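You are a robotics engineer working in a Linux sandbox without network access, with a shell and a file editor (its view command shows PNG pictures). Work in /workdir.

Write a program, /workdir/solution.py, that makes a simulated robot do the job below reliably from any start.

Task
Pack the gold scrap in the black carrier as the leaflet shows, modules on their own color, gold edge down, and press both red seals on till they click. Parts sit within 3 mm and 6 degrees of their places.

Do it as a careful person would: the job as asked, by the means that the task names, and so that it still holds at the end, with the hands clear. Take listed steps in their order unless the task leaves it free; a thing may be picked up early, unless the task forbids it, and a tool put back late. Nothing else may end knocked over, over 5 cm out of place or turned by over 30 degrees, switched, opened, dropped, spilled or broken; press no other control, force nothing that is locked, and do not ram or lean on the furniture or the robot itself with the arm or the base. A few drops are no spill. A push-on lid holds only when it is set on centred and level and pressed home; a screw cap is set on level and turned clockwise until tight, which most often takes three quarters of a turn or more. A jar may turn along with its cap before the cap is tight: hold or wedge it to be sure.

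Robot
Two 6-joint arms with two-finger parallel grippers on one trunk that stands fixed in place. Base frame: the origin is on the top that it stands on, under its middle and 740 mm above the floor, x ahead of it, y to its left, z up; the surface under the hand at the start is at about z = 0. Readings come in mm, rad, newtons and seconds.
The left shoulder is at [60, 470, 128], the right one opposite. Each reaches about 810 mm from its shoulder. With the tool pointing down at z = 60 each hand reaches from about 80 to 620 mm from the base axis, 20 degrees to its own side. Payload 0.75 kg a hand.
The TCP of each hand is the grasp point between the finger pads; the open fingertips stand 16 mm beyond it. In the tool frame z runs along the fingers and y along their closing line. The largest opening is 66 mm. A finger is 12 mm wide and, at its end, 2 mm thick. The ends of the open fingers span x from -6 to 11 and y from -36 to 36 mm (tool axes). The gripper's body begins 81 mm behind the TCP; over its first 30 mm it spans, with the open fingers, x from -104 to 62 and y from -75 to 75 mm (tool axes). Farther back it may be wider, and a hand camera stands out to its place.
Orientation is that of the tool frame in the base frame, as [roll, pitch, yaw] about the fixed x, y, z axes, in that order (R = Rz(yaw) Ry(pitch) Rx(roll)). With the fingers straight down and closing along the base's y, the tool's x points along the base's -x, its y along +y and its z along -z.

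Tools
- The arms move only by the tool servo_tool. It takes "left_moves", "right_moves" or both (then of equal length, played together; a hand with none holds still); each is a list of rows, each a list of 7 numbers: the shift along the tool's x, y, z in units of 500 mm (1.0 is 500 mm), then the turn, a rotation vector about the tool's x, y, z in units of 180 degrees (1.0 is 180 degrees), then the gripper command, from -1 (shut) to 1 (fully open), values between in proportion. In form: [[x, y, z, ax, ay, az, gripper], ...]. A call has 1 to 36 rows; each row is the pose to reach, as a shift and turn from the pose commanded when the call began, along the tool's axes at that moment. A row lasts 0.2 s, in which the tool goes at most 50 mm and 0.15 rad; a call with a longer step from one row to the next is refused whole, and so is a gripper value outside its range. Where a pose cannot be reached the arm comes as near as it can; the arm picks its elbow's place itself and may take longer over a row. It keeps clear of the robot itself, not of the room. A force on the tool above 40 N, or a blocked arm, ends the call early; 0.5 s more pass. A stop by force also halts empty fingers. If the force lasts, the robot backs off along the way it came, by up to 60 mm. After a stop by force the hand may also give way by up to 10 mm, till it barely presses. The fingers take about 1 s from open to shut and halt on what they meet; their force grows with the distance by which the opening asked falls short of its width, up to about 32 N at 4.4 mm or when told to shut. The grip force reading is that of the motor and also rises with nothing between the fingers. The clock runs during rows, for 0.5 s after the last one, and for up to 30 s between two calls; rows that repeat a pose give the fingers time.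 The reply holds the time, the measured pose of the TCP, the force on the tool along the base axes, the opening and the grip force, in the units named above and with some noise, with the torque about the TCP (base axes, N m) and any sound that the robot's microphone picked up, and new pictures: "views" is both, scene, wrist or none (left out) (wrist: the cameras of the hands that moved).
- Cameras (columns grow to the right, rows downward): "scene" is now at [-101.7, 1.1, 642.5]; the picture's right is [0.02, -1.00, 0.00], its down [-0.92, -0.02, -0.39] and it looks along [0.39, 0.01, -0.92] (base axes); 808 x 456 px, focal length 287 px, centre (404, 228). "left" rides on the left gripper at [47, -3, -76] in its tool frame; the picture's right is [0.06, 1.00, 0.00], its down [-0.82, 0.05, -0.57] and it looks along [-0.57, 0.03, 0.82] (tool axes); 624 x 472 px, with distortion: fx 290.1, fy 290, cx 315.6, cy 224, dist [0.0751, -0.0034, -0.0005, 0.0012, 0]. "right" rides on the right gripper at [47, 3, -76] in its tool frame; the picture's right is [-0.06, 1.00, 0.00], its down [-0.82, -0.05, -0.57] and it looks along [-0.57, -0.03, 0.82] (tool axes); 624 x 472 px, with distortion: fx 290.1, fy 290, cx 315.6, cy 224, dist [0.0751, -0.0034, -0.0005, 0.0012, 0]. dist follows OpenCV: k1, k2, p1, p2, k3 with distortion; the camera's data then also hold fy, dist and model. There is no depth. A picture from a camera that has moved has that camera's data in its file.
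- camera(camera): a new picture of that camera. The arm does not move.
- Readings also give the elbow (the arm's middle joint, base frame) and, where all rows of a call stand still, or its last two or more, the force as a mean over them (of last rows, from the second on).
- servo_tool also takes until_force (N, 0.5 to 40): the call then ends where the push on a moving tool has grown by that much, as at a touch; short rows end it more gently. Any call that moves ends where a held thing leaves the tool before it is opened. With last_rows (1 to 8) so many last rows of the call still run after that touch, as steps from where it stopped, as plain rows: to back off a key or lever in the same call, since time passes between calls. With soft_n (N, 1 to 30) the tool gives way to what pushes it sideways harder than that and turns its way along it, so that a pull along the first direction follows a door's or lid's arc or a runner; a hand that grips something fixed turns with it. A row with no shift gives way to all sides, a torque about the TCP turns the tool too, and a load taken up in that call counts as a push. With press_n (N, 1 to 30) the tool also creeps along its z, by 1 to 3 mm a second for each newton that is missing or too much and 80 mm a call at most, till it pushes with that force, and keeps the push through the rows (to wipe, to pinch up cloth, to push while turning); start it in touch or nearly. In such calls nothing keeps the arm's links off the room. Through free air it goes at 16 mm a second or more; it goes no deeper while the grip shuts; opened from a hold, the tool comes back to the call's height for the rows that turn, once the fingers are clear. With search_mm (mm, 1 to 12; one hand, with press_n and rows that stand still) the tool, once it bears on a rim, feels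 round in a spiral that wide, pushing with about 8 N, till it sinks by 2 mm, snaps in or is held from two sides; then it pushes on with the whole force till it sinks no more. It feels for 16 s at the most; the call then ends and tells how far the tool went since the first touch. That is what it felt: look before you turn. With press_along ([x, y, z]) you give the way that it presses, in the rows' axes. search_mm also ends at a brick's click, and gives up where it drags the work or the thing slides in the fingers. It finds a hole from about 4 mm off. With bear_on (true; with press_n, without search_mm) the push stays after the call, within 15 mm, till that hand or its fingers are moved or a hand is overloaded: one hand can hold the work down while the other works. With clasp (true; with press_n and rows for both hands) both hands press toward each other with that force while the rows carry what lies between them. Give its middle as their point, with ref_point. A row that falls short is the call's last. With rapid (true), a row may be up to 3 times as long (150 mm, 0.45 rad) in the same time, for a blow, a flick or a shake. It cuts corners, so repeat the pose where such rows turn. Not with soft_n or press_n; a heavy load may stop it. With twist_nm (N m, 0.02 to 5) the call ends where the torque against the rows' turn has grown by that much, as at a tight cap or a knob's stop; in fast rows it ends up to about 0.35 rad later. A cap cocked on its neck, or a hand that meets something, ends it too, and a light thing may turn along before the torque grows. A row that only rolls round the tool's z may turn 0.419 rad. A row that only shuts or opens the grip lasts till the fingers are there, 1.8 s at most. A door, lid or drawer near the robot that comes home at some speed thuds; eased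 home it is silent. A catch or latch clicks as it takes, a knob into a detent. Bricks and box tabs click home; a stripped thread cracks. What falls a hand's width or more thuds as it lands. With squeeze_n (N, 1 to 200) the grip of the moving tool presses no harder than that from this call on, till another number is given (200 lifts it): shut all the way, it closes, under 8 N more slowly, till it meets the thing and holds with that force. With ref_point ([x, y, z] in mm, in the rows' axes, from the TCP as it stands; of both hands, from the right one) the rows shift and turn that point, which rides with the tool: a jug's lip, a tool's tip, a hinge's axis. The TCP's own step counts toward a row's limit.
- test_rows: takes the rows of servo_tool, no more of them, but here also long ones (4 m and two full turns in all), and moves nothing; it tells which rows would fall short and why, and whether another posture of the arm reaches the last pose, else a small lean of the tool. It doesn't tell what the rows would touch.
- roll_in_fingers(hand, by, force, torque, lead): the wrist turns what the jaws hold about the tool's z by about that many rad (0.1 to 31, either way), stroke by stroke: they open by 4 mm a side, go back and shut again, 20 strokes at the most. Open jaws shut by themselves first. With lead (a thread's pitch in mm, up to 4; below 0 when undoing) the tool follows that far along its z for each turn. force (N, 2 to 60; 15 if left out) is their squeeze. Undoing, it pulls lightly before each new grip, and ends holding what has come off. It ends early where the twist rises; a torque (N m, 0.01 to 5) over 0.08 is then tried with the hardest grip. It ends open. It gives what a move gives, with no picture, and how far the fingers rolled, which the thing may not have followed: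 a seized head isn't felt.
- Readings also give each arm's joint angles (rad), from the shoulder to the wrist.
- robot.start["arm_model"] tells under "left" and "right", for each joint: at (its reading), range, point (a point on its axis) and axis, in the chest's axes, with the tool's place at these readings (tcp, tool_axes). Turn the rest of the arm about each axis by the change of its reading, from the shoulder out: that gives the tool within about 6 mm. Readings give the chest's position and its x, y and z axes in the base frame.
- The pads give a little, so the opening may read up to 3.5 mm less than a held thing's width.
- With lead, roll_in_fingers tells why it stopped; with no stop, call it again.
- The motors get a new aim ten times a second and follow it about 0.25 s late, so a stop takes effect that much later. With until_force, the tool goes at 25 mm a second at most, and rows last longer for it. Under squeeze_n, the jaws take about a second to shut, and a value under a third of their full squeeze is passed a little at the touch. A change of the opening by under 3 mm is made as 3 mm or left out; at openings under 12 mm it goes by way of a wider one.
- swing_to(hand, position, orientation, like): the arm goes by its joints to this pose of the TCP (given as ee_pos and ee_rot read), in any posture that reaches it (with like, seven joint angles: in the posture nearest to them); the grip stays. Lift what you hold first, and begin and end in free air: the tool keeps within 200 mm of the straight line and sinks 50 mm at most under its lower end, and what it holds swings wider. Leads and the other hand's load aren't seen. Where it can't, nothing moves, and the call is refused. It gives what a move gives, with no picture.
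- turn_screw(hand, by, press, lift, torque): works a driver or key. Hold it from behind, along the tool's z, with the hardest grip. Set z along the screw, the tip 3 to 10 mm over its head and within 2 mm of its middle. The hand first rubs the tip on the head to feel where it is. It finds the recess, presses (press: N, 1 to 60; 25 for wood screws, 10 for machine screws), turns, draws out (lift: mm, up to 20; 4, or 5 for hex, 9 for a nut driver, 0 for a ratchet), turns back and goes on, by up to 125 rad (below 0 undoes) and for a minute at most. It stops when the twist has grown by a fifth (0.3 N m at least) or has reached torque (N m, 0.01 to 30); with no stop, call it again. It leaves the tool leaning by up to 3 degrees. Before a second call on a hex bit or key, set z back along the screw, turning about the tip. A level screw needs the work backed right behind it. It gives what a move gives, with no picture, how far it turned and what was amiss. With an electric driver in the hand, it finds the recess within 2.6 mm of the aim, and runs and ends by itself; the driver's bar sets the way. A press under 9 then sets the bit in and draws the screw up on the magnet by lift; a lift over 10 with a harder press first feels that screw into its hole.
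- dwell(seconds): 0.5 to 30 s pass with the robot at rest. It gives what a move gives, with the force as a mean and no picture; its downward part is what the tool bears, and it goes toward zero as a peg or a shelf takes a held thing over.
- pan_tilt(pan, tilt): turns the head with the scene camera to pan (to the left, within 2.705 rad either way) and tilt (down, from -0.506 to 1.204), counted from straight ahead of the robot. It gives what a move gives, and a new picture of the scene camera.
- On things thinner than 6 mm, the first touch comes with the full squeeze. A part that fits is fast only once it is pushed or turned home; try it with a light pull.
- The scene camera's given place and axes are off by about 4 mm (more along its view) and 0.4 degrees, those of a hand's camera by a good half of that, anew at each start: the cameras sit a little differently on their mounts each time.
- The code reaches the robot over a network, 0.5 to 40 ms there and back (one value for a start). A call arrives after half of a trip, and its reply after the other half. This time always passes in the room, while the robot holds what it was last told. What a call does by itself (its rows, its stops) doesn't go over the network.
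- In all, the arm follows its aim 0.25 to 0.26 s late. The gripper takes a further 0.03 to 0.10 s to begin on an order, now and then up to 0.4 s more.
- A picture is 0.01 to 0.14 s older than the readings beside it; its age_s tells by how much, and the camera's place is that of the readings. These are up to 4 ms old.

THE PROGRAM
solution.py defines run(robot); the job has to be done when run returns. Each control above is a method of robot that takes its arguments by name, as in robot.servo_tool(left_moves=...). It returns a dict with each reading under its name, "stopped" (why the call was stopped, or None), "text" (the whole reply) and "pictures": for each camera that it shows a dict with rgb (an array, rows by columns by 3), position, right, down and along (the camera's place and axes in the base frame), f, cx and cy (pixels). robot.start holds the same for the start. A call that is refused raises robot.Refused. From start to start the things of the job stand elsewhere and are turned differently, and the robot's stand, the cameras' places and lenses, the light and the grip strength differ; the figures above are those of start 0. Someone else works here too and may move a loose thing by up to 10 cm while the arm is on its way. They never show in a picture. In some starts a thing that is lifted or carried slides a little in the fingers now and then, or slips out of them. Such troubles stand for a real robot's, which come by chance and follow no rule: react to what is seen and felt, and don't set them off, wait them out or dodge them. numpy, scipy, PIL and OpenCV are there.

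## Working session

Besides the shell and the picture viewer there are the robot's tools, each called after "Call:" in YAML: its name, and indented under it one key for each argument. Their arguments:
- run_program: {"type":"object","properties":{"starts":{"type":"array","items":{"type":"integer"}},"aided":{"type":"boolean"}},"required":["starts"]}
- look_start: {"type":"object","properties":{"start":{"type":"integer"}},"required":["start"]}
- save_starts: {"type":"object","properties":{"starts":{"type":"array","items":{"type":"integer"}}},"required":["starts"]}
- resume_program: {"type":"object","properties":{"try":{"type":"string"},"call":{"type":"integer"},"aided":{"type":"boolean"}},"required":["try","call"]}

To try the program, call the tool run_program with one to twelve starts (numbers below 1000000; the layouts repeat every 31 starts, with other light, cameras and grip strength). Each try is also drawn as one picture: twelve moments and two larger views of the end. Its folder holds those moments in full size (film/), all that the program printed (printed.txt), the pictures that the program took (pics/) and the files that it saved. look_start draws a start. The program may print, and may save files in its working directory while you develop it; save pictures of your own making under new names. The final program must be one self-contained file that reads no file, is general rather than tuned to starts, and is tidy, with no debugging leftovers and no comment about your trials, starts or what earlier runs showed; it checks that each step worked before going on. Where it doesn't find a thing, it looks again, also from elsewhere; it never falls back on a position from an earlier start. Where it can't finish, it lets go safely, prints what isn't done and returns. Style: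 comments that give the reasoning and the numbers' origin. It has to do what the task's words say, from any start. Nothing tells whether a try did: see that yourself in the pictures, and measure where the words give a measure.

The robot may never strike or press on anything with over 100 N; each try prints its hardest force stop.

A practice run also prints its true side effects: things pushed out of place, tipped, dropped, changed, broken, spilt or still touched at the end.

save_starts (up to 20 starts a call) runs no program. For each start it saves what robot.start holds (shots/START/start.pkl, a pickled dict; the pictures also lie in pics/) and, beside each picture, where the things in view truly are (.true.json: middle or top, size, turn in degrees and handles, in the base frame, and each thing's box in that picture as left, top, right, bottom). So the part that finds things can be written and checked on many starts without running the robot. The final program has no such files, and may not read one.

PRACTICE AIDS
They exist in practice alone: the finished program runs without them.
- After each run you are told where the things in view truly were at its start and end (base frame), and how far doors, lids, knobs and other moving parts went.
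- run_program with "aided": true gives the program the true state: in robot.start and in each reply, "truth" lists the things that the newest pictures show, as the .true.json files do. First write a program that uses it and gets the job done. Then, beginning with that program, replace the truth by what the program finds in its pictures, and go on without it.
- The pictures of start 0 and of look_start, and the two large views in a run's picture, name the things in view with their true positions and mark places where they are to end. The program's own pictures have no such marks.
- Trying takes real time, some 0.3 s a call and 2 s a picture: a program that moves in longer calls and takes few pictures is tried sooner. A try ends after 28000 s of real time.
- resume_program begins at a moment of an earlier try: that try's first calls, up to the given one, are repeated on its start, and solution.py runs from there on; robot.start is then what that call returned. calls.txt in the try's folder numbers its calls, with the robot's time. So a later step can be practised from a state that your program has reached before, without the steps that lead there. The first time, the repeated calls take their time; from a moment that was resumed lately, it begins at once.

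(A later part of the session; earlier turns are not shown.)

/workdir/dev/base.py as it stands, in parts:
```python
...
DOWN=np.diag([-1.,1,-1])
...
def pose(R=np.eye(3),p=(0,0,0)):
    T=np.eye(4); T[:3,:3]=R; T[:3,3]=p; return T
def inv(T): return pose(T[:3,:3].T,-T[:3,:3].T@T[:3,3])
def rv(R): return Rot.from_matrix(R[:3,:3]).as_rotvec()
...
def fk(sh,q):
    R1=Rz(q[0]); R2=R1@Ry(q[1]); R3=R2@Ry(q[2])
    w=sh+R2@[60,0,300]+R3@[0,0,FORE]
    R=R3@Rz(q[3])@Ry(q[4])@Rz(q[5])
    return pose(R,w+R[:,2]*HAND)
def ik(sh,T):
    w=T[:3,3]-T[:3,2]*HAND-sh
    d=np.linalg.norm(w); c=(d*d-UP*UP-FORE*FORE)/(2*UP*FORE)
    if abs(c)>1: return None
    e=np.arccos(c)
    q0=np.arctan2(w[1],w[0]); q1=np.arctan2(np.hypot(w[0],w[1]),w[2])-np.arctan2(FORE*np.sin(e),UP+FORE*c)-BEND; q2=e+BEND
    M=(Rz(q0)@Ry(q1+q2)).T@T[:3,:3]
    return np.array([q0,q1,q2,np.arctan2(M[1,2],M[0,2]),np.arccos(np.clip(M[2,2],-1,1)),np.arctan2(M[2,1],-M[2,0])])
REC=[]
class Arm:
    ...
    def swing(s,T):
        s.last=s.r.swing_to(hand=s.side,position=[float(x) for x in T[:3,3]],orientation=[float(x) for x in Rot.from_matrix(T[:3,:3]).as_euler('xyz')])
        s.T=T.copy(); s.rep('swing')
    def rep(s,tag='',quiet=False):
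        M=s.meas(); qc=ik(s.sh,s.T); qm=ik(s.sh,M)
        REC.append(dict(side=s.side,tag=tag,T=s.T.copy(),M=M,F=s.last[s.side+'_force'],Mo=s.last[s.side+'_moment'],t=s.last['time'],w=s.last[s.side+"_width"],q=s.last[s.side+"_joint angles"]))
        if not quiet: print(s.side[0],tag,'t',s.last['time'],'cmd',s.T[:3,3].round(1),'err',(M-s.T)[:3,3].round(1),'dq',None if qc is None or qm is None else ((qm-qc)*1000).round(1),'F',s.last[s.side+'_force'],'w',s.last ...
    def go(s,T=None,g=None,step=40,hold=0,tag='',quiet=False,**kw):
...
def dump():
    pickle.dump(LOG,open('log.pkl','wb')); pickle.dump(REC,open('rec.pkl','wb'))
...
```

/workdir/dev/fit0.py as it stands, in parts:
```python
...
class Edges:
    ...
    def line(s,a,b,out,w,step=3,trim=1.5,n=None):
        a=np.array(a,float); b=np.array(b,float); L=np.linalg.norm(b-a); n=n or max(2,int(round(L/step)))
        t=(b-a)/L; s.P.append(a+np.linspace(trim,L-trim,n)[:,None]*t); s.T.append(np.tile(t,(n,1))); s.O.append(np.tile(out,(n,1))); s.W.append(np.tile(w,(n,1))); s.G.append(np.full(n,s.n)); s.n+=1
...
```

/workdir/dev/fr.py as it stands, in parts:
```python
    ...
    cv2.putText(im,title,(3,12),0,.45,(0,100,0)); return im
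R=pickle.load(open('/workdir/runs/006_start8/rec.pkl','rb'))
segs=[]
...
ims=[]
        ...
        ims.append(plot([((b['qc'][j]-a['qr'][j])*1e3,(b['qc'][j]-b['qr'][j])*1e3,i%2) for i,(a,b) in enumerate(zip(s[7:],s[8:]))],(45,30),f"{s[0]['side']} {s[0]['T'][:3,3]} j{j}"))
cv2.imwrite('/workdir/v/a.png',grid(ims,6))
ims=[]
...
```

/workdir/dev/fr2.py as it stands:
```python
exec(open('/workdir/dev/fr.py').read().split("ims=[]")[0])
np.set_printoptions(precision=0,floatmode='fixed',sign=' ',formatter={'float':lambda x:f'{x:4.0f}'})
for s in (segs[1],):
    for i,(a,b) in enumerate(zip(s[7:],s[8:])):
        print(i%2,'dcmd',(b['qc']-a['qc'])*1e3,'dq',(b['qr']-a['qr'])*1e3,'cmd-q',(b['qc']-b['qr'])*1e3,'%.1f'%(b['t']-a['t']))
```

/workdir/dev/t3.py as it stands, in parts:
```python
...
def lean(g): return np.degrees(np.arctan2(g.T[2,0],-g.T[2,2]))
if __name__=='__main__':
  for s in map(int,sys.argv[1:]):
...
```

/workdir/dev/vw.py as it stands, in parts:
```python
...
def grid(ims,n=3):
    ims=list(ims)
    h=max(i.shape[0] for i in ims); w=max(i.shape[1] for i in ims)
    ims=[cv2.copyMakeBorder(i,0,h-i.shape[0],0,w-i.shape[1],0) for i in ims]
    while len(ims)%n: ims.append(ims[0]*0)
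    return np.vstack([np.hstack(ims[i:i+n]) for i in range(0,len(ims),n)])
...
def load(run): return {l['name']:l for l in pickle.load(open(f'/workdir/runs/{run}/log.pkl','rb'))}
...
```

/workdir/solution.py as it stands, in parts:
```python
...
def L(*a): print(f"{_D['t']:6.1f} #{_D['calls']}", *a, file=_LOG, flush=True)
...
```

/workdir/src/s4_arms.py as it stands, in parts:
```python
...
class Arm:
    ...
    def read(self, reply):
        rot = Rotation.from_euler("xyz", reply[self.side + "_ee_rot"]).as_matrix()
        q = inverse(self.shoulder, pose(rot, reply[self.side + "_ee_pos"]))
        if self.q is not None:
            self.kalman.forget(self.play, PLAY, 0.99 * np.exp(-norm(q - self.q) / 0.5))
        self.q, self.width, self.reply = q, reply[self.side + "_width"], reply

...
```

```bash
cd /workdir && for r in 006_start8 007_start8 008_start8; do echo "== $r"; sed -n '79,$p' runs/$r/solution.py; done; cut -c1-200 runs/008_start8/printed.txt | head -50; python3 dev/fr2.py | cut -c1-170 | tail -32
```

```text
== 006_start8
def run(robot):
    R=Arm(robot,'right'); L=Arm(robot,'left'); L.swing(pose(DOWN,[330,400,200]))
    R.swing(pose(DOWN,[300,-450,220]))
    A=R
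    for base,hold,step in (([250,20,100],4,40),([250,20,100],12,40),([250,20,100],1,0.5),([300,-300,100],6,40)):
        rng=np.random.default_rng(0)
        A.go(pose(DOWN,base),tag='base',quiet=True)
        for i in range(7): A.go(tag='still',quiet=True)
        q0=ik(A.sh,A.T); d=np.zeros(6)
        for i in range(45):
            d=np.clip(d+rng.normal(size=6)*rng.choice([.003,.01,.02])*[.6,1,1,.7,.7,.7],-.04,.04)
            A.go(fk(A.sh,q0+d),tag='rnd',quiet=True,hold=hold,step=step)
    dump()
== 007_start8
def both(robot,L,R,TL,TR,n=1,hold=0,tag=''):
    kw={}
    for A,T in ((L,TL),(R,TR)):
        D=inv(A.T)@T; d=D[:3,3]; w=rv(D)
        rows=[[*(d*k/n/500),*(w*k/n/np.pi),A.g] for k in range(1,n+1)]; rows+=[rows[-1]]*hold
        kw[A.side+'_moves']=[[float(x) for x in r] for r in rows]; A.T=T
    r=robot.servo_tool(**kw)
    for A in (L,R): A.last=r; A.rep(tag,True)
def run(robot):
    R=Arm(robot,'right'); L=Arm(robot,'left'); L.swing(pose(DOWN,[300,200,150]))
    R.swing(pose(DOWN,[300,-300,200])); R.go(pose(DOWN,[250,-30,150]))
    qL=ik(L.sh,L.T); qR=ik(R.sh,R.T)
    sg=np.array([1,1,-1,1,1,1])
    d=0
    for step,n in ((.001,50),(-.001,60),(.004,20),(-.004,20)):
        for i in range(n):
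            d+=step
            both(robot,L,R,fk(L.sh,qL+sg*d),fk(R.sh,qR+sg*d*[1,.7,1,1,1,1]),tag='ramp')
    pickle.dump(REC,open('rec.pkl','wb'))
== 008_start8
def both(robot,L,R,PL,PR,tag=''):
    kw={}
    for A,P in ((L,PL),(R,PR)):
        rows=[]
        for T in P:
            D=inv(A.T)@T; rows.append([float(x) for x in (*(D[:3,3]/500),*(rv(D)/np.pi),A.g)])
        kw[A.side+'_moves']=rows; A.T=P[-1]
    r=robot.servo_tool(**kw)
    for A in (L,R): A.last=r; A.rep(tag,True)
def up(T,h): U=T.copy(); U[2,3]+=h; return U
def run(robot):
    R=Arm(robot,'right'); L=Arm(robot,'left'); L.swing(pose(DOWN,[250,160,150]))
    R.swing(pose(DOWN,[300,-300,200])); R.go(pose(DOWN,[300,-50,150])); L.go(pose(DOWN,[250,160,100])); R.go(pose(DOWN,[300,-50,100]))
    B={A:A.T.copy() for A in (L,R)}
    rng=np.random.default_rng(0)
    def prof(k,A):
        T=B[A].copy(); T[:3,3]+=rng.uniform(-1.5,1.5,3); T[:3,:3]=Rot.from_rotvec(rng.uniform(-.005,.005,3)).as_matrix()@T[:3,:3]
        S=lambda h,a=1:fk(A.sh,ik(A.sh,up(T,h))+a*np.array([.018,0,0,.025,.025,.03]))
        return [[up(T,15)]*3+[T]*2,
                [up(T,15)]*2+[up(T,h) for h in (12,9,6,3,0)],
                [S(20)]*2+[up(T,12)]*3+[T]*2,
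                [S(20)]*2+[up(T,12)]*2+[up(T,h) for h in (9,6,3,0)],
                [S(20)]*3+[T]*2,
                [S(20)]*3+[S(10,.5),T,T],
                [up(T,25)]*2+[S(20,-1),S(20,1),S(20,-.7),S(20,.5),S(20,-.3),S(20,.15),up(T,20),up(T,10),T,T],
                [up(T,15)]*2+[up(T,h) for h in np.arange(14,-1,-1.)]][k]
    for k in range(8):
        for i in range(14): both(robot,L,R,prof(k,L),prof(k,R),tag=f'p{k}')
    pickle.dump(REC,open('rec.pkl','wb'))
l swing t 1.7 cmd [250. 160. 150.] err [ 1.   0.1 -8.5] dq [ 4.2 24.5 -1.5 -3.3  2.  10.8] F [2.1, -1.5, 0.3] w 66.0 0.0
r swing t 2.9 cmd [ 300. -300.  200.] err [ 0.3  1.5 -5.7] dq [ 5.5 18.6  0.8 -2.9 -0.1  4.2] F [2.0, 1.8, 0.7] w 66.0 0.1
r  t 4.8 cmd [300. -50. 150.] err [-2.4 -1.9 -9.5] dq [ 2.7 10.2 15.4 -0.8 -2.3 -4. ] F [-1.4, -2.4, -1.4] w 66.0 0.0
l  t 5.8 cmd [250. 160. 100.] err [-0.2  1.2  0.1] dq [ 2.5 -0.1 -0.2 -2.5  6.  10.2] F [0.2, -0.8, 0.5] w 66.0 0.0
r  t 6.7 cmd [300. -50. 100.] err [-0.5  1.4 -3.8] dq [  3.1  14.5 -11.   -1.9   7.7  -3.1] F [1.3, -0.8, 0.6] w 66.0 0.1
1 dcmd [   8   -0    0  -11   24   -4] dq [   7    3    0  -17   28   -1] cmd-q [   3  -11  -10    1    1   -4] 3.1
0 dcmd [   8   -4   -7    2    7    1] dq [   7    2   -4    3    9    0] cmd-q [   4  -17  -14   -0   -0   -3] 3.2
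1 dcmd [ -16  -28    7   14   -2  -15] dq [ -10   -7    0   14   -2  -11] cmd-q [  -2  -38   -6   -0   -1   -7] 3.1
0 dcmd [  10  -26  -14    9  -29    5] dq [   3  -26  -14    7  -28   -3] cmd-q [   5  -38   -7    1   -1    1] 3.1
1 dcmd [   1   -2    4   10    0   20] dq [   2   -2    0   10    0   15] cmd-q [   5  -37   -3    1   -1    6] 3.1
0 dcmd [   1    3    3    2    2    0] dq [   5   -4   14   -1    0    4] cmd-q [   1  -31  -13    4    0    3] 3.2
1 dcmd [  -0   -2   -4    1   -1   -2] dq [   0   -1   -8    3    4    0] cmd-q [   1  -32   -9    1   -5    0] 3.1
0 dcmd [  -6    3    4    6   -0    7] dq [  -1    0    0    7   -2    5] cmd-q [  -5  -29   -6   -0   -3    3] 3.1
1 dcmd [   7  -23    7   -0    3    3] dq [   1  -16    5   -2    0    2] cmd-q [   1  -37   -3    2    0    3] 3.1
0 dcmd [   1    1   -1   -4   -0   -2] dq [   0   -2    2    0    0    0] cmd-q [   2  -34   -7   -2   -0    2] 3.2
1 dcmd [  -1    0   -3   -1   -0   -3] dq [   0   -1    0   -5   -2    0] cmd-q [   1  -32   -9    2    2   -2] 3.1
0 dcmd [   1   -0   -4   -5    1   -1] dq [   0   -2    0    0    0    0] cmd-q [   2  -31  -13   -3    3   -2] 3.1
1 dcmd [  -0    5   -0    0   -3    3] dq [   0    0    0    0    0    0] cmd-q [   2  -25  -13   -3   -0    1] 3.1
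0 dcmd [   2   11    0    6    3    4] dq [   0    0    0    2    0    0] cmd-q [   4  -15  -12    1    2    6] 3.2
1 dcmd [ -18   21  -39   -3   -3  -15] dq [ -12   17  -35    0   -1   -2] cmd-q [  -2  -11  -16   -2    1   -7] 3.1
0 dcmd [   7   -4   -9    7   -1   19] dq [   2    0   -9    5    1    7] cmd-q [   4  -15  -16   -0   -1    5] 3.1
1 dcmd [  -3  -19  -13   -0   -0   -2] dq [   0    0  -12    0    2    0] cmd-q [   1  -34  -17   -0   -3    3] 3.1
0 dcmd [  10  -13   -6   -3    4   -5] dq [   7  -14   -5   -2   -2    0] cmd-q [   4  -33  -18   -1    3   -1] 3.2
1 dcmd [ -10    7    8   -3    1   -9] dq [  -2    0    0   -1    4   -9] cmd-q [  -4  -26  -10   -4   -0   -1] 3.1
0 dcmd [  -1    4    0    5   -2    1] dq [   0    0    1    0   -5    0] cmd-q [  -5  -22  -10    1    3   -0] 3.1
1 dcmd [   7   -0  -11  -12   43   -1] dq [   0    0   -7  -13   45    0] cmd-q [   2  -22  -14    2    1   -1] 3.1
0 dcmd [ -24  -13   14   -7   19   14] dq [ -21   -1    4   -3   23    9] cmd-q [  -1  -34   -5   -2   -3    4] 3.2
1 dcmd [  -3    0   -7  -10    8   11] dq [   0    0    0   -7    7    7] cmd-q [  -4  -34  -12   -5   -1    8] 3.1
0 dcmd [  -8    0  -11   -7  -22   -8] dq [  -5   -2   -5  -12  -19    0] cmd-q [  -7  -32  -17    0   -4    0] 3.1
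1 dcmd [  -2    9    0   12    1   -3] dq [  -3    0    0   12   -6    0] cmd-q [  -6  -23  -17    0    3   -3] 3.1
0 dcmd [  31   -6    0    3   -1   15] dq [  22   -2   -4    5    0   10] cmd-q [   3  -28  -13   -2    3    2] 3.2
1 dcmd [  10   17   -0    2  -12   23] dq [  11    5   -5    0   -5   21] cmd-q [   2  -15   -8    0   -4    4] 3.1
0 dcmd [  -1   -1    0   -1   -0    0] dq [   0    0   -2    0    0    0] cmd-q [   0  -17   -6   -0   -4    4] 3.1
1 dcmd [  -2  -18    0   21   15  -11] dq [   0    0    0   18   12   -5] cmd-q [  -2  -35   -6    3   -1   -2] 3.1
0 dcmd [  -2    0    0   -0   -2   -3] dq [   0   -1    0    0    2   -3] cmd-q [  -4  -34   -6    3   -5   -2] 3.2
1 dcmd [   5    0   -0   -7  -41    2] dq [   0    0    4   -4  -51    0] cmd-q [   1  -34  -10   -0    5   -0] 3.1
0 dcmd [  -2    0   -0    2   -2   -3] dq [   0   -2    0    0    2    0] cmd-q [  -1  -32  -10    1    1   -3] 3.1
```

```bash
cd /workdir && cat > dev/fr3.py <<'E'
exec(open('/workdir/dev/fr.py').read().split("R=pickle")[0])
def ld(run):
    R=pickle.load(open(f'/workdir/runs/{run}/rec.pkl','rb'))
    for r in R:
        sh=np.array([60,470. if r['side']=='left' else -470.,128]); r['qc']=ik(sh,r['T']); r['qm']=ik(sh,r['M']); r['sh']=sh
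    return R
if __name__=='__main__':
  for run in ('008_start8','008_start3'):
    R=ld(run)
    for side in ('left','right'):
        for k in range(8):
            s=[r for r in R if r['side']==side and r['tag']==f'p{k}'][1:]
            e=np.array([r['qm']-r['qc'] for r in s])*1e3; c=np.array([(r['M']-r['T'])[:3,3] for r in s])
            print(run[4:],side[0],k,'mean',e.mean(0).round(0),'sd',e.std(0).round(1),'xyz sd',c.std(0).round(2))
  R=ld('007_start8'); ims=[]
  for side in ('left','right'):
    s=[r for r in R if r['side']==side and r['tag']=='ramp']
    for j in range(6):
        im=np.full((200,330,3),255,np.uint8)
        for k in range(-40,41,10): cv2.line(im,(0,100-int(k*2.5)),(330,100-int(k*2.5)),(220,)*3)
        p=np.array([[5+2*i,100-2.5*1e3*(r['qm'][j]-r['qc'][j])*(1 if j in(1,2) else 3)] for i,r in enumerate(s)]).astype(np.int32)
        cv2.polylines(im,[p],False,(255,0,0)); cv2.putText(im,f'{side} j{j}',(3,12),0,.45,(0,100,0)); ims.append(im)
  cv2.imwrite('/workdir/v/a.png',grid(ims,4))
E
python3 dev/fr3.py
```

```text
start8 l 0 mean [-1.  5.  2.  0.  0. -0.] sd [1.9 1.9 2.  2.2 1.4 4.4] xyz sd [0.5  0.6  0.62]
start8 l 1 mean [-1.  5.  0. -0.  2. -2.] sd [2.4 2.3 2.5 2.2 2.7 5. ] xyz sd [0.52 0.48 0.64]
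start8 l 2 mean [2. 4. 2. 1. 0. 1.] sd [1.8 2.2 3.8 2.4 3.7 3.4] xyz sd [0.55 0.82 0.62]
start8 l 3 mean [ 3.  5. -0.  1.  2.  3.] sd [1.2 1.3 1.8 1.4 1.8 1.9] xyz sd [0.4  0.43 0.41]
start8 l 4 mean [ 3.  6. -1.  2.  3.  4.] sd [1.8 2.4 3.7 2.2 3.3 4.3] xyz sd [0.57 0.6  0.53]
start8 l 5 mean [ 4.  7. -1.  0.  2.  4.] sd [2.3 2.  5.1 1.6 5.6 2.1] xyz sd [0.82 0.68 0.99]
start8 l 6 mean [ 1.  6. -1. -3.  3. -0.] sd [1.6 2.1 2.3 1.2 2.9 2.5] xyz sd [0.49 0.46 0.48]
start8 l 7 mean [ 0.  5.  0. -2.  2. -0.] sd [1.9 1.6 1.7 1.7 2.1 3.1] xyz sd [0.59 0.54 0.39]
start8 r 0 mean [ 1. 13.  2.  0.  3.  1.] sd [2.2 4.3 4.9 2.5 3.7 3.8] xyz sd [0.99 0.66 2.16]
start8 r 1 mean [-0. 13.  1. -0.  3. -0.] sd [1.7 3.4 3.2 2.  3.  2.4] xyz sd [0.78 0.8  2.09]
start8 r 2 mean [ 3. 11.  2.  1.  4.  6.] sd [1.7 3.6 5.1 2.3 4.5 3.2] xyz sd [0.75 0.63 1.74]
start8 r 3 mean [ 3. 10.  2.  2.  4.  5.] sd [1.1 2.7 2.2 2.  2.9 3. ] xyz sd [0.53 0.37 1.42]
start8 r 4 mean [ 1. 12.  4.  2.  1.  5.] sd [1.9 4.1 8.2 2.4 4.6 2.9] xyz sd [0.78 1.23 1.97]
start8 r 5 mean [ 4. 10.  6.  2.  1.  6.] sd [1.3 3.1 6.6 1.4 5.5 2.5] xyz sd [0.6  0.89 2.49]
start8 r 6 mean [ 1. 10.  4. -1.  2.  0.] sd [1.1 2.6 5.4 1.4 4.3 1.1] xyz sd [0.68 0.59 1.53]
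start8 r 7 mean [ 1. 10.  4. -0.  2. -0.] sd [1.7 4.1 3.3 1.7 3.4 3.3] xyz sd [0.66 0.65 1.93]
start3 l 0 mean [-1.  6.  0.  0.  1. -1.] sd [2.3 1.  1.7 1.4 2.4 3.9] xyz sd [0.68 0.47 0.4 ]
start3 l 1 mean [-1.  5.  1. -1.  1.  1.] sd [2.7 1.3 1.5 2.4 1.5 4.1] xyz sd [0.69 0.42 0.36]
start3 l 2 mean [5. 4. 2. 1. 2. 4.] sd [1.5 1.4 2.1 1.9 2.4 2.6] xyz sd [0.36 0.31 0.49]
start3 l 3 mean [ 5.  5. -1.  1.  2.  2.] sd [1.1 1.5 2.3 1.8 2.3 1.6] xyz sd [0.36 0.27 0.24]
start3 l 4 mean [5. 4. 2. 2. 1. 3.] sd [1.1 1.3 1.3 1.8 2.3 1.2] xyz sd [0.39 0.43 0.37]
start3 l 5 mean [ 6.  6. -1.  1.  3.  3.] sd [1.4 2.1 2.3 1.4 1.9 2.7] xyz sd [0.35 0.51 0.29]
start3 l 6 mean [ 1.  4.  1. -2.  1.  0.] sd [1.1 1.3 1.7 1.1 2.3 1.6] xyz sd [0.45 0.28 0.23]
start3 l 7 mean [ 1.  5. -0. -2.  2. -1.] sd [2.3 1.5 2.  2.4 2.4 3.5] xyz sd [0.64 0.44 0.31]
start3 r 0 mean [-0. 12.  1.  1.  1. -1.] sd [2.4 3.7 4.2 1.4 3.8 2.8] xyz sd [1.04 0.63 1.47]
start3 r 1 mean [-1. 12.  2.  1.  2. -0.] sd [1.8 3.4 2.5 1.6 2.7 2.5] xyz sd [0.87 0.52 1.77]
start3 r 2 mean [ 4. 11.  2.  3.  3.  3.] sd [1.4 3.8 2.4 1.8 2.  2.1] xyz sd [0.51 0.48 2.15]
start3 r 3 mean [ 3. 11.  1.  4.  3.  3.] sd [0.9 3.5 2.1 2.  2.3 2.7] xyz sd [0.4  0.26 1.46]
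start3 r 4 mean [ 4. 13.  2.  3.  1.  5.] sd [1.4 2.3 3.8 1.5 2.9 2.4] xyz sd [0.6  0.66 1.45]
start3 r 5 mean [ 5. 13.  2.  2.  2.  4.] sd [0.9 3.  3.2 1.1 3.6 2.7] xyz sd [0.49 0.46 1.82]
start3 r 6 mean [ 2. 10.  2.  0.  3.  2.] sd [0.9 2.4 3.6 1.6 3.5 2.2] xyz sd [0.5  0.45 1.32]
start3 r 7 mean [ 1. 10.  3.  0.  3.  2.] sd [2.  4.  2.8 1.8 2.8 4. ] xyz sd [0.7  0.56 1.71]
```

View /workdir/v/a.png

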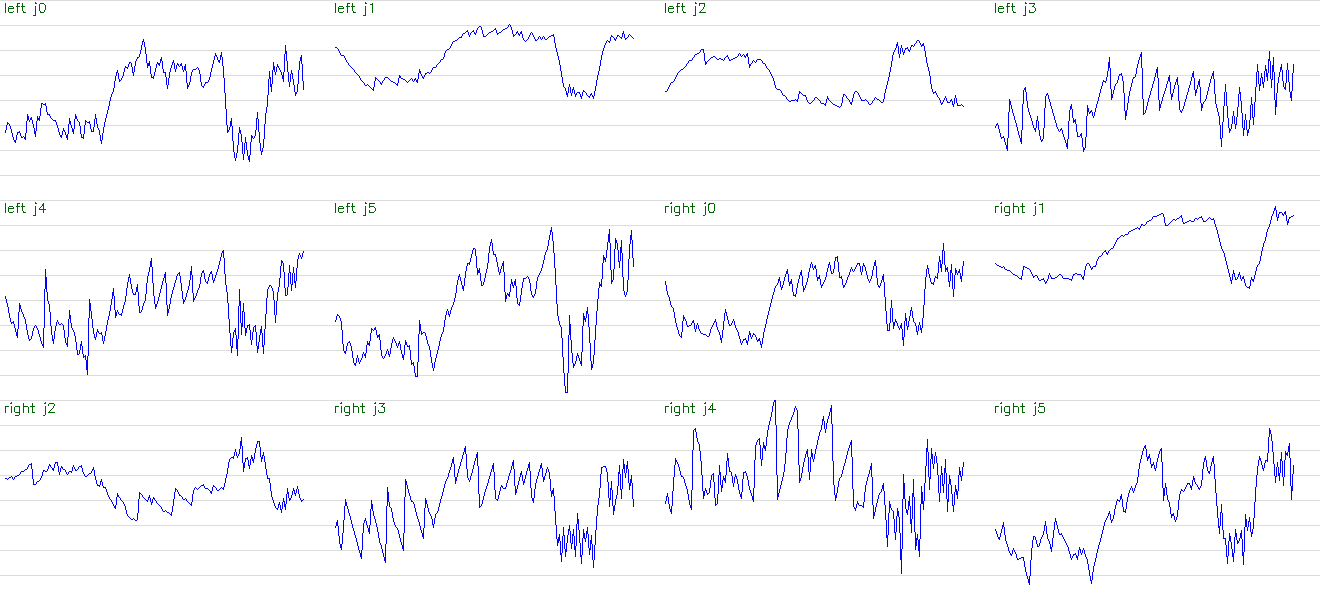

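```bash
cd /workdir && cat dev/base.py > solution.py && cat >> solution.py <<'E'
def both(robot,L,R,PL,PR,tag=''):
    kw={}
    for A,P in ((L,PL),(R,PR)):
        rows=[]
        for q in P:
            T=fk(A.sh,q); D=inv(A.T)@T; rows.append([float(x) for x in (*(D[:3,3]/500),*(rv(D)/np.pi),A.g)])
        kw[A.side+'_moves']=rows; A.T=T
    r=robot.servo_tool(**kw)
    for A in (L,R): A.last=r; A.rep(tag,True)
def run(robot):
    R=Arm(robot,'right'); L=Arm(robot,'left'); L.swing(pose(DOWN,[300,200,150]))
    R.swing(pose(DOWN,[300,-300,200])); R.go(pose(DOWN,[300,-20,150])); L.go(pose(DOWN,[300,200,110])); R.go(pose(DOWN,[300,-20,110]))
    qL=ik(L.sh,L.T); qR=ik(R.sh,R.T); e=np.eye(6); d=np.zeros(6)
    for tag,v,seq in (('a',e[0]+e[2]+e[5],((.001,35),(-.001,50))),('b',e[1],((.003,14),)),('c',e[0],((.0005,50),)),('d',e[2],((.001,50),)),('e',e[3]+e[4],((.001,30),))):
        for step,n in seq:
            for i in range(n):
                d=d+step*v; both(robot,L,R,[qL+d],[qR+d],tag)
    v=e[0]*.4+e[2]+e[5]*.5; d=d-v*.01
    for i in range(45):
        p=-v*(.008+.0008*i); both(robot,L,R,[qL+d+p,qL+d+p*.5],[qR+d+p,qR+d+p*.5],'f')
    pickle.dump(REC,open('rec.pkl','wb'))
E
```

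```text
(no output)
```

Call:
run_program:
  starts: [8,3]

```text
start 8: the program ran to its end; ended at 216 s after 279 calls; force stops 0; side effects: none; picture: runs/012_start8/film.png
truly, at the start (base frame, mm): shipping carrier middle [197.0, 30.0, 26.0], turned -102.0 degrees; memory module middle [285.0, -231.0, 23.0], turned -90.0 degrees; memory module middle [285.0, -309.0, 23.0], turned -90.0 degrees; memory module middle [285.0, -257.0, 23.0], turned -90.0 degrees; memory module middle [285.0, -335.0, 23.0], turned -90.0 degrees; memory module middle [285.0, -205.0, 23.0], turned -90.0 degrees; memory module middle [285.0, -283.0, 23.0], turned -90.0 degrees; large ceramic chip middle [435.0, -172.0, 20.0], turned -94.0 degrees; large ceramic chip middle [425.0, -312.0, 20.0], turned -92.0 degrees; small ceramic chip middle [430.0, -245.0, 20.0], turned -90.0 degrees; small ceramic chip middle [436.0, -383.0, 20.0], turned -78.0 degrees; keeper bar middle [379.0, 119.0, 8.0], turned -76.0 degrees; carrier lid middle [330.0, 382.0, 37.0], turned -169.0 degrees; press seal middle [451.0, 4.0, 9.0], turned -109.0 degrees; press seal middle [633.0, -241.0, 9.0], turned -82.0 degrees; packing leaflet middle [619.0, 20.0, 133.0], turned -90.0 degrees
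truly, at the end (base frame, mm): shipping carrier middle [197.0, 30.0, 26.0], turned -102.0 degrees; memory module middle [285.0, -231.0, 23.0], turned -90.0 degrees; memory module middle [285.0, -309.0, 23.0], turned -90.0 degrees; memory module middle [285.0, -257.0, 23.0], turned -90.0 degrees; memory module middle [285.0, -335.0, 23.0], turned -90.0 degrees; memory module middle [285.0, -205.0, 23.0], turned -90.0 degrees; memory module middle [285.0, -283.0, 23.0], turned -90.0 degrees; large ceramic chip middle [435.0, -172.0, 20.0], turned -94.0 degrees; large ceramic chip middle [425.0, -312.0, 20.0], turned -92.0 degrees; small ceramic chip middle [430.0, -245.0, 20.0], turned -90.0 degrees; small ceramic chip middle [436.0, -383.0, 20.0], turned -78.0 degrees; keeper bar middle [379.0, 119.0, 8.0], turned -76.0 degrees; carrier lid middle [330.0, 382.0, 37.0], turned -169.0 degrees; press seal middle [451.0, 4.0, 9.0], turned -109.0 degrees; press seal middle [633.0, -241.0, 9.0], turned -82.0 degrees; packing leaflet middle [619.0, 20.0, 133.0], turned -90.0 degrees
l swing t 1.7 cmd [300. 200. 150.] err [-1.2 -1.5 -8.4] dq [-3.8 24.6 -1.6 -2.7  2.8 -4.5] F [2.1, -1.5, 0.3] w 66.0 0.0
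r swing t 2.9 cmd [ 300. -300.  200.] err [ 0.2  1.5 -5.5] dq [ 5.7 18.2  0.4 -2.9  0.6  5.6] F [1.9, 1.7, 0.7] w 66.0 0.1
r  t 5.0 cmd [300. -20. 150.] err [ -1.5  -1.7 -10. ] dq [ 1.8 12.8 11.8 -1.9  0.1 -4.9] F [-2.2, -3.7, -0.4] w 66.0 0.0
l  t 5.8 cmd [300. 200. 110.] err [-2.5 -0.1 -0.3] dq [-3.8  0.   1.1 -3.1  6.2 -3. ] F [-0.1, -1.1, 1.4] w 66.0 0.0
r  t 6.5 cmd [300. -20. 110.] err [-0.2  1.2 -3.1] dq [  2.6  15.  -15.3  -2.9  12.   -2.7] F [1.7, -0.1, 1.6] w 66.0 0.1

start 3: the program ran to its end; ended at 213 s after 279 calls; force stops 0; side effects: none; picture: runs/012_start3/film.png
truly, at the start (base frame, mm): shipping carrier middle [284.0, -33.0, 26.0], turned -97.0 degrees; memory module middle [285.0, -281.0, 23.0], turned -90.0 degrees; memory module middle [285.0, -359.0, 23.0], turned -90.0 degrees; memory module middle [285.0, -307.0, 23.0], turned -90.0 degrees; memory module middle [285.0, -385.0, 23.0], turned -90.0 degrees; memory module middle [285.0, -255.0, 23.0], turned -90.0 degrees; memory module middle [285.0, -333.0, 23.0], turned -90.0 degrees; large ceramic chip middle [430.0, -220.0, 20.0], turned -90.0 degrees; large ceramic chip middle [430.0, -365.0, 20.0], turned -90.0 degrees; small ceramic chip middle [433.0, -291.0, 20.0], turned -90.0 degrees; small ceramic chip middle [430.0, -430.0, 20.0], turned -90.0 degrees; keeper bar middle [426.0, 82.0, 8.0], turned -87.0 degrees; carrier lid middle [419.0, 274.0, 37.0], turned -1.0 degrees; press seal middle [436.0, -55.0, 9.0], turned 45.0 degrees; press seal middle [474.0, 131.0, 9.0], turned 68.0 degrees; packing leaflet middle [614.0, -87.0, 133.0], turned -93.0 degrees
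truly, at the end (base frame, mm): shipping carrier middle [284.0, -33.0, 26.0], turned -97.0 degrees; memory module middle [285.0, -281.0, 23.0], turned -90.0 degrees; memory module middle [285.0, -359.0, 23.0], turned -90.0 degrees; memory module middle [285.0, -307.0, 23.0], turned -90.0 degrees; memory module middle [285.0, -385.0, 23.0], turned -90.0 degrees; memory module middle [285.0, -255.0, 23.0], turned -90.0 degrees; memory module middle [285.0, -333.0, 23.0], turned -90.0 degrees; large ceramic chip middle [430.0, -220.0, 20.0], turned -90.0 degrees; large ceramic chip middle [430.0, -365.0, 20.0], turned -90.0 degrees; small ceramic chip middle [433.0, -291.0, 20.0], turned -90.0 degrees; keeper bar middle [426.0, 82.0, 8.0], turned -87.0 degrees; carrier lid middle [419.0, 274.0, 37.0], turned -1.0 degrees; press seal middle [436.0, -55.0, 9.0], turned 45.0 degrees; press seal middle [474.0, 131.0, 9.0], turned 68.0 degrees; packing leaflet middle [614.0, -87.0, 133.0], turned -93.0 degrees
l swing t 2.0 cmd [300. 200. 150.] err [-1.4 -2.  -8.2] dq [-7.1 24.8 -2.7  1.   3.1 -3.6] F [1.6, -2.9, 0.9] w 66.0 0.1
r swing t 3.4 cmd [ 300. -300.  200.] err [-0.6  2.  -5.5] dq [ 7.5 18.6  0.1 -1.2  3.   4. ] F [2.6, 1.4, 0.7] w 66.0 0.1
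r  t 5.5 cmd [300. -20. 150.] err [ -1.5  -5.9 -10.7] dq [-1.7  0.1 35.8 -3.  -7.2 -6.4] F [-1.4, -4.1, -1.5] w 66.0 0.0
l  t 6.2 cmd [300. 200. 110.] err [-2.2 -0.3 -0.3] dq [-5.5  0.8  0.1  0.8  6.  -2.2] F [0.8, -1.0, 1.0] w 66.0 0.0
r  t 6.9 cmd [300. -20. 110.] err [ 0.3 -2.2 -3.9] dq [-1.2  6.7  1.6 -3.4  6.4 -4.4] F [1.1, 0.1, 1.5] w 66.0 0.0
```

```bash
cd /workdir && cat > dev/fr4.py <<'E'
exec(open('/workdir/dev/fr3.py').read().split("if __name__")[0])
ims=[]
for run in ('012_start8','012_start3'):
  R=ld(run)
  for side in ('left','right'):
    s=[r for r in R if r['side']==side and r['tag'] in 'abcdef' and r['tag']]
    im=np.full((260,1120,3),255,np.uint8)
    for k in range(-50,51,10): cv2.line(im,(0,130-int(k*2.5)),(1120,130-int(k*2.5)),(225,)*3)
    for j,col in enumerate([(255,0,0),(0,0,0),(0,0,255),(0,180,0),(200,200,0),(255,0,255)]):
        p=np.array([[5+4*i,130-2.5*1e3*(r['qm'][j]-s[0]['qm'][j])] for i,r in enumerate(s)]).astype(np.int32)
        cv2.polylines(im,[p],False,col)
    for i,(a,b) in enumerate(zip(s,s[1:])):
        if a['tag']!=b['tag']: cv2.putText(im,b['tag'],(5+4*i,250),0,.5,(0,0,0)); cv2.line(im,(7+4*i,0),(7+4*i,260),(200,)*3)
    cv2.putText(im,f'{run} {side}',(3,12),0,.45,(0,100,0)); ims.append(im)
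    for t,j in (('a',0),('c',0),('a',2),('d',2),('a',5),('f',0),('f',2)):
        q=np.diff([r['qm'][j]*1e3 for r in s if r['tag']==t]); print(run[4:],side[0],t,j,' '.join('%.1f'%x if abs(x)>.25 else '.' for x in q)[-170:]) if run[-1]=='8' else 0
cv2.imwrite('/workdir/v/a.png',grid(ims,1))
E
python3 dev/fr4.py
```

```text
start8 l a 0 .4 -0.3 -2.2 . -1.3 -0.4 -2.9 -1.2 . -1.6 -0.8 -0.8 . -1.5 0.6 -3.5 -0.4 -0.8 -2.3 -0.4 -2.3 0.4 -1.4 0.4 . -3.8 -1.3 . -2.0 -0.9 -3.1 -1.4 -1.8 0.6 -1.6 -1.2 -2.8 -0.7 .
start8 l c 0 . . . . -0.6 . . . . . . . . . . . . . . . . . 2.9 1.2 -0.3 0.4 1.8 . . 0.7 . 1.5 . . . . . 0.4 . 0.5 . . . . . . . 0.6 2.9
start8 l a 2 0.7 . -0.8 . -0.3 -0.7 -3.7 -2.8 -1.5 0.3 -1.9 . -0.6 0.3 -1.5 -4.4 . -1.7 0.4 . -1.4 1.4 -1.8 -2.6 . 0.4 -2.6 . -1.3 -1.0 -1.1 -1.9 -1.8 . -0.6 -1.7 1.5 -4.8 . -0.8 -1.4
start8 l d 2 .7 1.4 -0.6 0.8 0.4 3.1 . 0.4 0.4 -0.5 1.1 . 1.7 0.5 4.5 -0.4 -0.5 4.3 0.3 -1.0 0.6 . 2.3 1.4 3.4 2.8 -0.4 0.3 2.0 0.7 1.1 0.8 0.5 . 0.9 0.3 0.5 3.3 0.5 0.7 -0.7 0.5 -0.3
start8 l a 5 0.4 1.9 -2.7 . -1.3 . -2.9 -1.8 . 0.8 -0.4 -1.4 0.6 -1.8 1.1 -3.4 -0.6 1.2 -2.2 -0.5 -2.8 1.1 -11.2 0.9 . -1.9 -1.3 . -2.3 -1.0 -3.0 -1.5 -0.6 0.6 -1.6 -1.2 -2.9 -0.7 0.9
start8 l f 0 -0.6 0.9 -0.5 -0.9 0.4 -0.4 -2.6 -0.8 0.4 . . . . -1.2 0.5 -0.8 . -0.5 0.9 -1.1 -1.2 -0.6 -0.5 . 1.3 -0.3 -0.8 0.3 . -0.4 -0.4 -0.4 . -0.3 1.2 -0.5 -0.8 0.4 0.7 -1.7 -1.1
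start8 l f 2 2.3 -0.6 -0.5 -2.6 -1.1 -3.2 . 1.2 . . -0.6 0.6 -0.6 . -0.4 -0.7 -3.3 0.3 . 0.4 -0.9 0.4 1.9 -1.3 -0.3 0.8 . 0.8 -0.9 -0.7 -0.7 . 1.1 . -2.3 -2.3 -1.7 -0.7 -0.5 1.3 . 1.3
start8 r a 0 .0 0.3 -0.8 -1.0 -1.7 0.4 -0.5 -0.3 -2.1 -0.7 -2.5 -1.4 . -1.0 -0.4 -2.2 -1.3 -0.6 -1.4 . -1.2 -1.5 -1.0 0.3 -1.9 -1.0 . -2.6 -1.0 -1.3 -0.9 -1.7 -1.7 -0.5 0.6 -2.4 0.3 .
start8 r c 0 -0.8 . . . 0.4 0.3 . -0.4 . . . . 0.5 . . . . -0.4 . . . 0.4 . 0.6 2.3 . 0.4 0.8 0.5 . -0.7 . 0.3 0.5 2.9 -0.6 0.8 2.4 0.8 . . 1.4 . . 0.3 0.6 . 0.3 0.6
start8 r a 2 .6 -0.5 -0.8 -1.1 -1.2 -0.5 -3.3 -0.6 . -2.3 -1.0 -8.8 0.6 -1.4 . 1.4 -1.2 -0.6 . -0.5 0.6 -4.8 -1.2 -3.3 -0.7 -0.8 0.6 -0.5 -1.9 -3.2 -0.4 0.5 -0.7 -9.5 . -0.9 -0.3 -0.6
start8 r d 2  0.3 1.1 1.2 . 6.1 -0.5 4.6 -2.3 4.1 0.4 -0.4 0.8 . -1.7 . -0.5 1.1 . 2.0 1.7 . 1.3 6.7 0.3 . 0.3 1.1 0.5 -0.5 . . . . 3.9 -2.1 0.5 0.8 -0.8 . 0.8 . 7.5 4.0 -1.5 7.4 -2.0
start8 r a 5 -4.4 0.4 -0.8 -1.0 -1.9 0.6 0.3 -0.3 . -2.9 -0.3 -3.5 . 1.0 -0.4 -2.2 -1.3 -0.6 -1.4 . -1.2 -1.5 -0.9 0.4 -2.1 -0.9 -2.0 -0.6 -0.8 -1.5 -0.7 -1.7 -1.7 -0.6 0.8 -0.4 0.3 .
start8 r f 0 . -2.0 . 0.7 -0.7 . -0.3 . -0.9 . -0.6 -0.5 . . . -0.8 -0.5 0.7 -1.4 -0.6 0.3 . 0.4 -0.6 -0.3 0.3 -0.4 -0.4 . -0.3 . -0.5 -1.1 -2.5 . -0.3 -0.3 . 0.4 -0.6 0.5 . . -1.0
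start8 r f 2 2.5 0.3 -2.0 -2.3 -0.6 -1.2 2.3 2.0 1.7 . -5.9 -1.3 3.7 2.6 -2.8 4.6 -7.2 1.7 -0.6 2.1 0.3 2.3 1.6 -2.5 -2.0 -0.4 -0.8 -2.6 -0.3 1.1 10.7 -4.4 -2.0 1.1 -7.9 -3.7 2.8 -2.0
```

View /workdir/v/a.png

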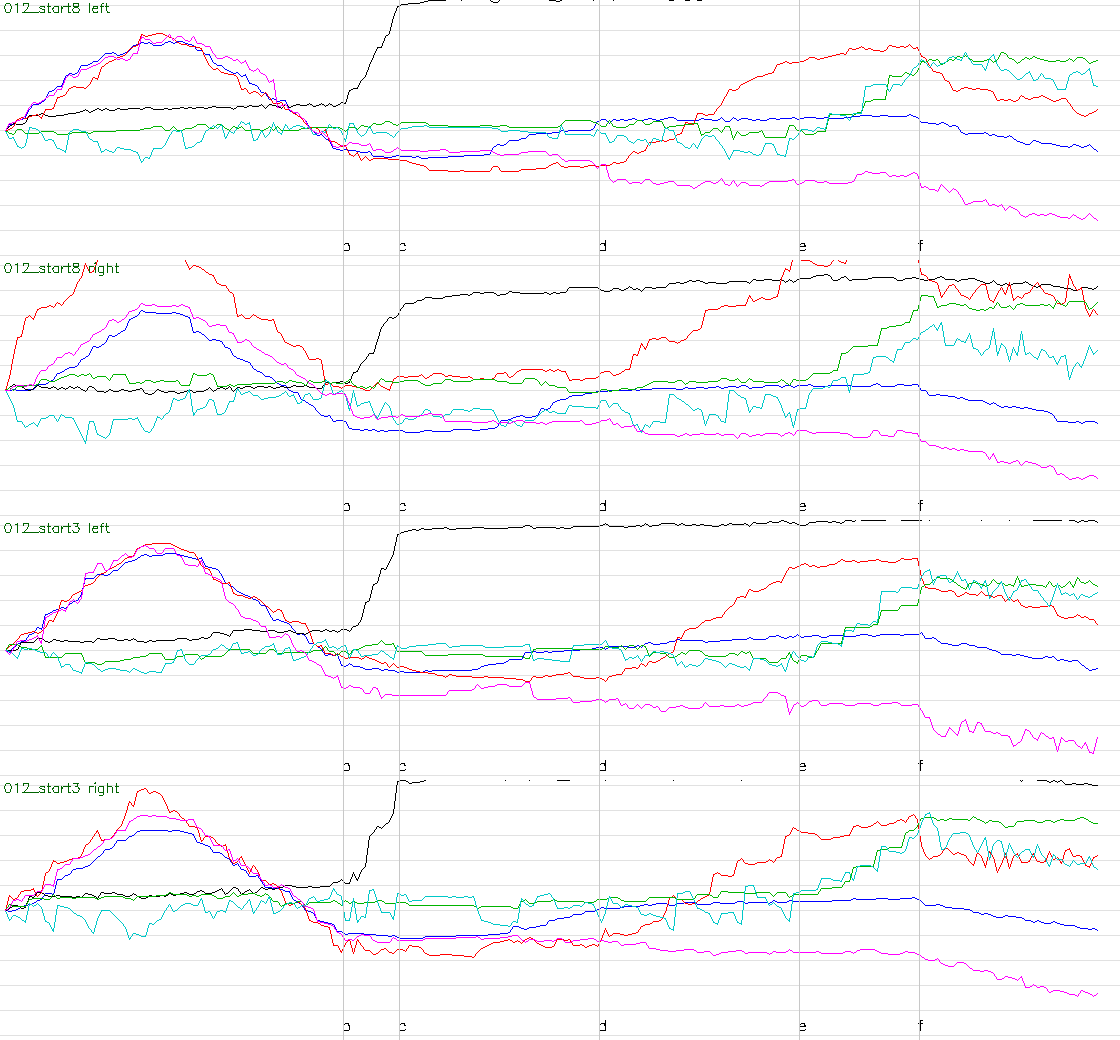

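```bash
cd /workdir && cat > dev/fr5.py <<'E'
exec(open('/workdir/dev/fr3.py').read().split("if __name__")[0])
np.set_printoptions(formatter={'float':lambda x:f'{x:5.1f}'})
R=ld('012_start8'); s=[r for r in R if r['side']=='right' and r['tag']=='d'][8:36]
q0=np.array(s[0]['q'])[[0,1,3,4,5,6]]
for r in s:
    q=np.array(r['q'])[[0,1,3,4,5,6]]
    print('cmd-q',(r['qc']-q)*1e3,'q',(q-q0)*1e3,'ik',(r['qm']-q0)*1e3,'p',r['M'][:3,3]-s[0]['M'][:3,3],'e',Rot.from_matrix(r['M'][:3,:3]@s[0]['M'][:3,:3].T).as_rotvec()*1e3)
print(s[0]['q'],s[0]['M'][:3,3],Rot.from_matrix(s[0]['M'][:3,:3]).as_euler('xyz').tolist())
E
python3 dev/fr5.py
```

```text
cmd-q [  8.8 -15.7  -6.2   2.0   6.5   4.8] q [  0.0   0.0   0.0   0.0   0.0   0.0] ik [  1.1  -2.8   3.6  -0.6  -0.3   2.4] p [  0.0   0.0   0.0] e [  0.0   0.0   0.0]
cmd-q [  8.8 -15.7  -5.2   2.0   6.5   4.8] q [  0.0   0.0   0.0   0.0   0.0   0.0] ik [  0.8  -2.3   3.1   0.2   0.2  -0.1] p [  0.0   0.0  -0.1] e [ -0.0   1.0   2.0]
cmd-q [  8.8 -15.7  -8.2   2.0   7.5   6.8] q [  0.0   0.0   4.0   0.0  -1.0  -2.0] ik [  1.2  -3.6   7.7   0.2  -3.1   0.3] p [ -0.4  -0.3  -0.8] e [ -0.0   1.0   2.0]
cmd-q [  8.8 -15.7  -7.2   0.0   6.5   6.8] q [  0.0   0.0   4.0   2.0   0.0  -2.0] ik [  1.2  -2.1   5.4   0.9   0.3  -0.9] p [ -0.6  -0.4  -0.9] e [ -2.1   3.0   3.0]
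cmd-q [  6.8 -15.7  -9.2   0.0   6.5   6.8] q [  2.0   0.0   7.0   2.0   0.0  -2.0] ik [  1.2  -2.0   9.5   1.7  -1.1  -1.1] p [ -1.1  -1.0  -2.1] e [ -4.1   4.9   3.1]
cmd-q [  6.8 -15.7  -8.2  -0.0   4.5   6.8] q [  2.0   0.0   7.0   2.0   2.0  -2.0] ik [  1.4  -2.2   9.9   2.5   1.4  -1.1] p [ -1.6  -1.4  -2.1] e [ -6.1   6.9   3.2]
cmd-q [  6.8 -15.7  -7.2  -2.0   4.5   6.8] q [  2.0   0.0   7.0   4.0   2.0  -2.0] ik [  1.5  -1.7   9.5   2.5   1.4  -1.0] p [ -1.6  -1.3  -2.2] e [ -6.1   6.9   3.2]
cmd-q [  6.8 -15.7  -8.2  -2.0   4.5   6.8] q [  2.0   0.0   9.0   4.0   2.0  -2.0] ik [  1.4  -2.0  10.3   2.5   0.8  -1.1] p [ -1.6  -1.4  -2.3] e [ -6.1   6.9   3.2]
cmd-q [  6.8 -15.7  -7.2  -2.0   4.5   6.8] q [  2.0   0.0   9.0   4.0   2.0  -2.0] ik [  1.4  -2.0  10.3   2.5   0.8  -1.1] p [ -1.6  -1.4  -2.3] e [ -6.1   6.9   3.2]
cmd-q [  6.8 -17.7  -2.2  -0.0  -7.5   6.8] q [  2.0   2.0   5.0   2.0  14.0  -2.0] ik [  1.4  -0.3   8.6   1.9  12.1  -1.3] p [ -2.4  -3.1  -2.5] e [-16.2  11.7   3.5]
cmd-q [  6.8 -17.7  -1.2   0.0  -7.5   6.8] q [  2.0   2.0   5.0   2.0  14.0  -2.0] ik [  1.4  -0.3   8.6   1.9  12.1  -1.3] p [ -2.4  -3.1  -2.5] e [-16.2  11.7   3.5]
cmd-q [  6.8 -17.7  -0.2   0.0  -6.5   6.8] q [  2.0   2.0   5.0   2.0  13.0  -2.0] ik [  1.1   0.1   8.0   2.9  10.4  -1.7] p [ -2.2  -2.7  -2.6] e [-14.2  11.7   3.4]
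cmd-q [  6.8 -17.7   0.8   0.0  -6.5   6.8] q [  2.0   2.0   5.0   2.0  13.0  -2.0] ik [  1.1  -0.3   9.2   2.9   9.7  -1.7] p [ -2.3  -2.8  -2.7] e [-14.2  11.7   3.4]
cmd-q [  6.8 -17.7   1.8   0.0  -4.5   6.8] q [  2.0   2.0   5.0   2.0  11.0  -2.0] ik [  1.8  -0.1   9.3   1.2   8.3  -0.6] p [ -2.2  -2.6  -2.9] e [-14.2   9.7   3.4]
cmd-q [  6.8 -17.7  -3.2  -0.0  -0.5   6.8] q [  2.0   2.0  11.0   2.0   7.0  -2.0] ik [  1.4   0.8  11.3   2.4   7.3  -1.3] p [ -2.4  -2.9  -3.9] e [-15.2  11.7   3.4]
cmd-q [  6.8 -17.7  -3.2   0.0   0.5   6.8] q [  2.0   2.0  12.0   2.0   6.0  -2.0] ik [  1.5   0.5  13.1   2.4   5.8  -1.2] p [ -2.5  -3.0  -4.3] e [-15.2  11.7   3.4]
cmd-q [  6.8 -17.7  -2.2   0.0   0.5   6.8] q [  2.0   2.0  12.0   2.0   6.0  -2.0] ik [  1.8   0.8  13.0   2.0   6.5  -0.9] p [ -2.6  -3.1  -4.4] e [-16.2  11.7   3.5]
cmd-q [  6.8 -17.7  -1.2   0.0   0.5   6.8] q [  2.0   2.0  12.0   2.0   6.0  -2.0] ik [  1.8   0.4  14.4   2.0   5.5  -0.8] p [ -2.7  -3.2  -4.6] e [-16.2  11.7   3.5]
cmd-q [  6.8 -17.7  -6.2   0.0   6.5   6.8] q [  2.0   2.0  18.0   2.0   0.0  -2.0] ik [  1.7  -0.5  21.0   2.0  -0.3  -0.9] p [ -2.9  -3.7  -6.1] e [-16.2  11.7   3.5]
cmd-q [  6.8 -17.7  -6.2  -2.0   2.5   6.8] q [  2.0   2.0  19.0   4.0   4.0  -2.0] ik [  2.0  -0.1  21.3   2.7   4.1  -0.9] p [ -3.6  -4.4  -6.3] e [-20.3  14.6   3.6]
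cmd-q [  6.8 -17.7  -5.2  -2.0   2.5   6.8] q [  2.0   2.0  19.0   4.0   4.0  -2.0] ik [  2.0  -0.1  21.3   2.7   4.1  -0.9] p [ -3.6  -4.4  -6.3] e [-20.3  14.6   3.6]
cmd-q [  6.8 -17.7  -4.2  -2.0   2.5   6.8] q [  2.0   2.0  19.0   4.0   4.0  -2.0] ik [  2.2  -0.3  21.6   2.7   3.9  -0.8] p [ -3.7  -4.4  -6.3] e [-20.3  14.6   3.6]
cmd-q [  6.8 -17.7  -3.2  -2.0   4.5   6.8] q [  2.0   2.0  19.0   4.0   2.0  -2.0] ik [  1.7  -0.3  22.7   3.6   1.2  -1.4] p [ -3.5  -4.2  -6.6] e [-18.3  14.6   3.5]
cmd-q [  6.8 -17.7  -4.2  -2.0   4.5   6.8] q [  2.0   2.0  21.0   4.0   2.0  -2.0] ik [  1.8  -0.4  23.2   3.6   0.8  -1.3] p [ -3.6  -4.2  -6.7] e [-18.3  14.6   3.5]
cmd-q [  6.8 -17.7  -1.2  -2.0  -7.5   6.8] q [  2.0   2.0  19.0   4.0  14.0  -2.0] ik [  2.2   0.4  22.7   3.0  13.8  -1.3] p [ -4.8  -6.4  -6.8] e [-30.4  20.4   4.0]
cmd-q [  6.8 -17.7  -0.2  -2.0  -7.5   6.8] q [  2.0   2.0  19.0   4.0  14.0  -2.0] ik [  2.2   0.4  22.7   3.0  13.8  -1.3] p [ -4.8  -6.4  -6.8] e [-30.4  20.4   4.0]
cmd-q [  6.8 -17.7   0.8  -2.0  -6.5   6.8] q [  2.0   2.0  19.0   4.0  13.0  -2.0] ik [  1.9   0.3  22.9   3.9  12.0  -2.6] p [ -4.7  -6.1  -6.8] e [-28.4  20.4   4.9]
cmd-q [  6.8 -17.7   1.8  -2.0  -6.5   6.8] q [  2.0   2.0  19.0   4.0  13.0  -2.0] ik [  2.6   0.5  22.8   2.3  10.9  -0.6] p [ -4.6  -5.9  -6.9] e [-28.4  18.4   3.9]
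[1.082, 0.628, 0.0, 1.129, -0.002, 1.436, 1.061] [298.8 -20.9  80.9] [-3.0949999999999998, -0.02299999999999991, -3.122]
```

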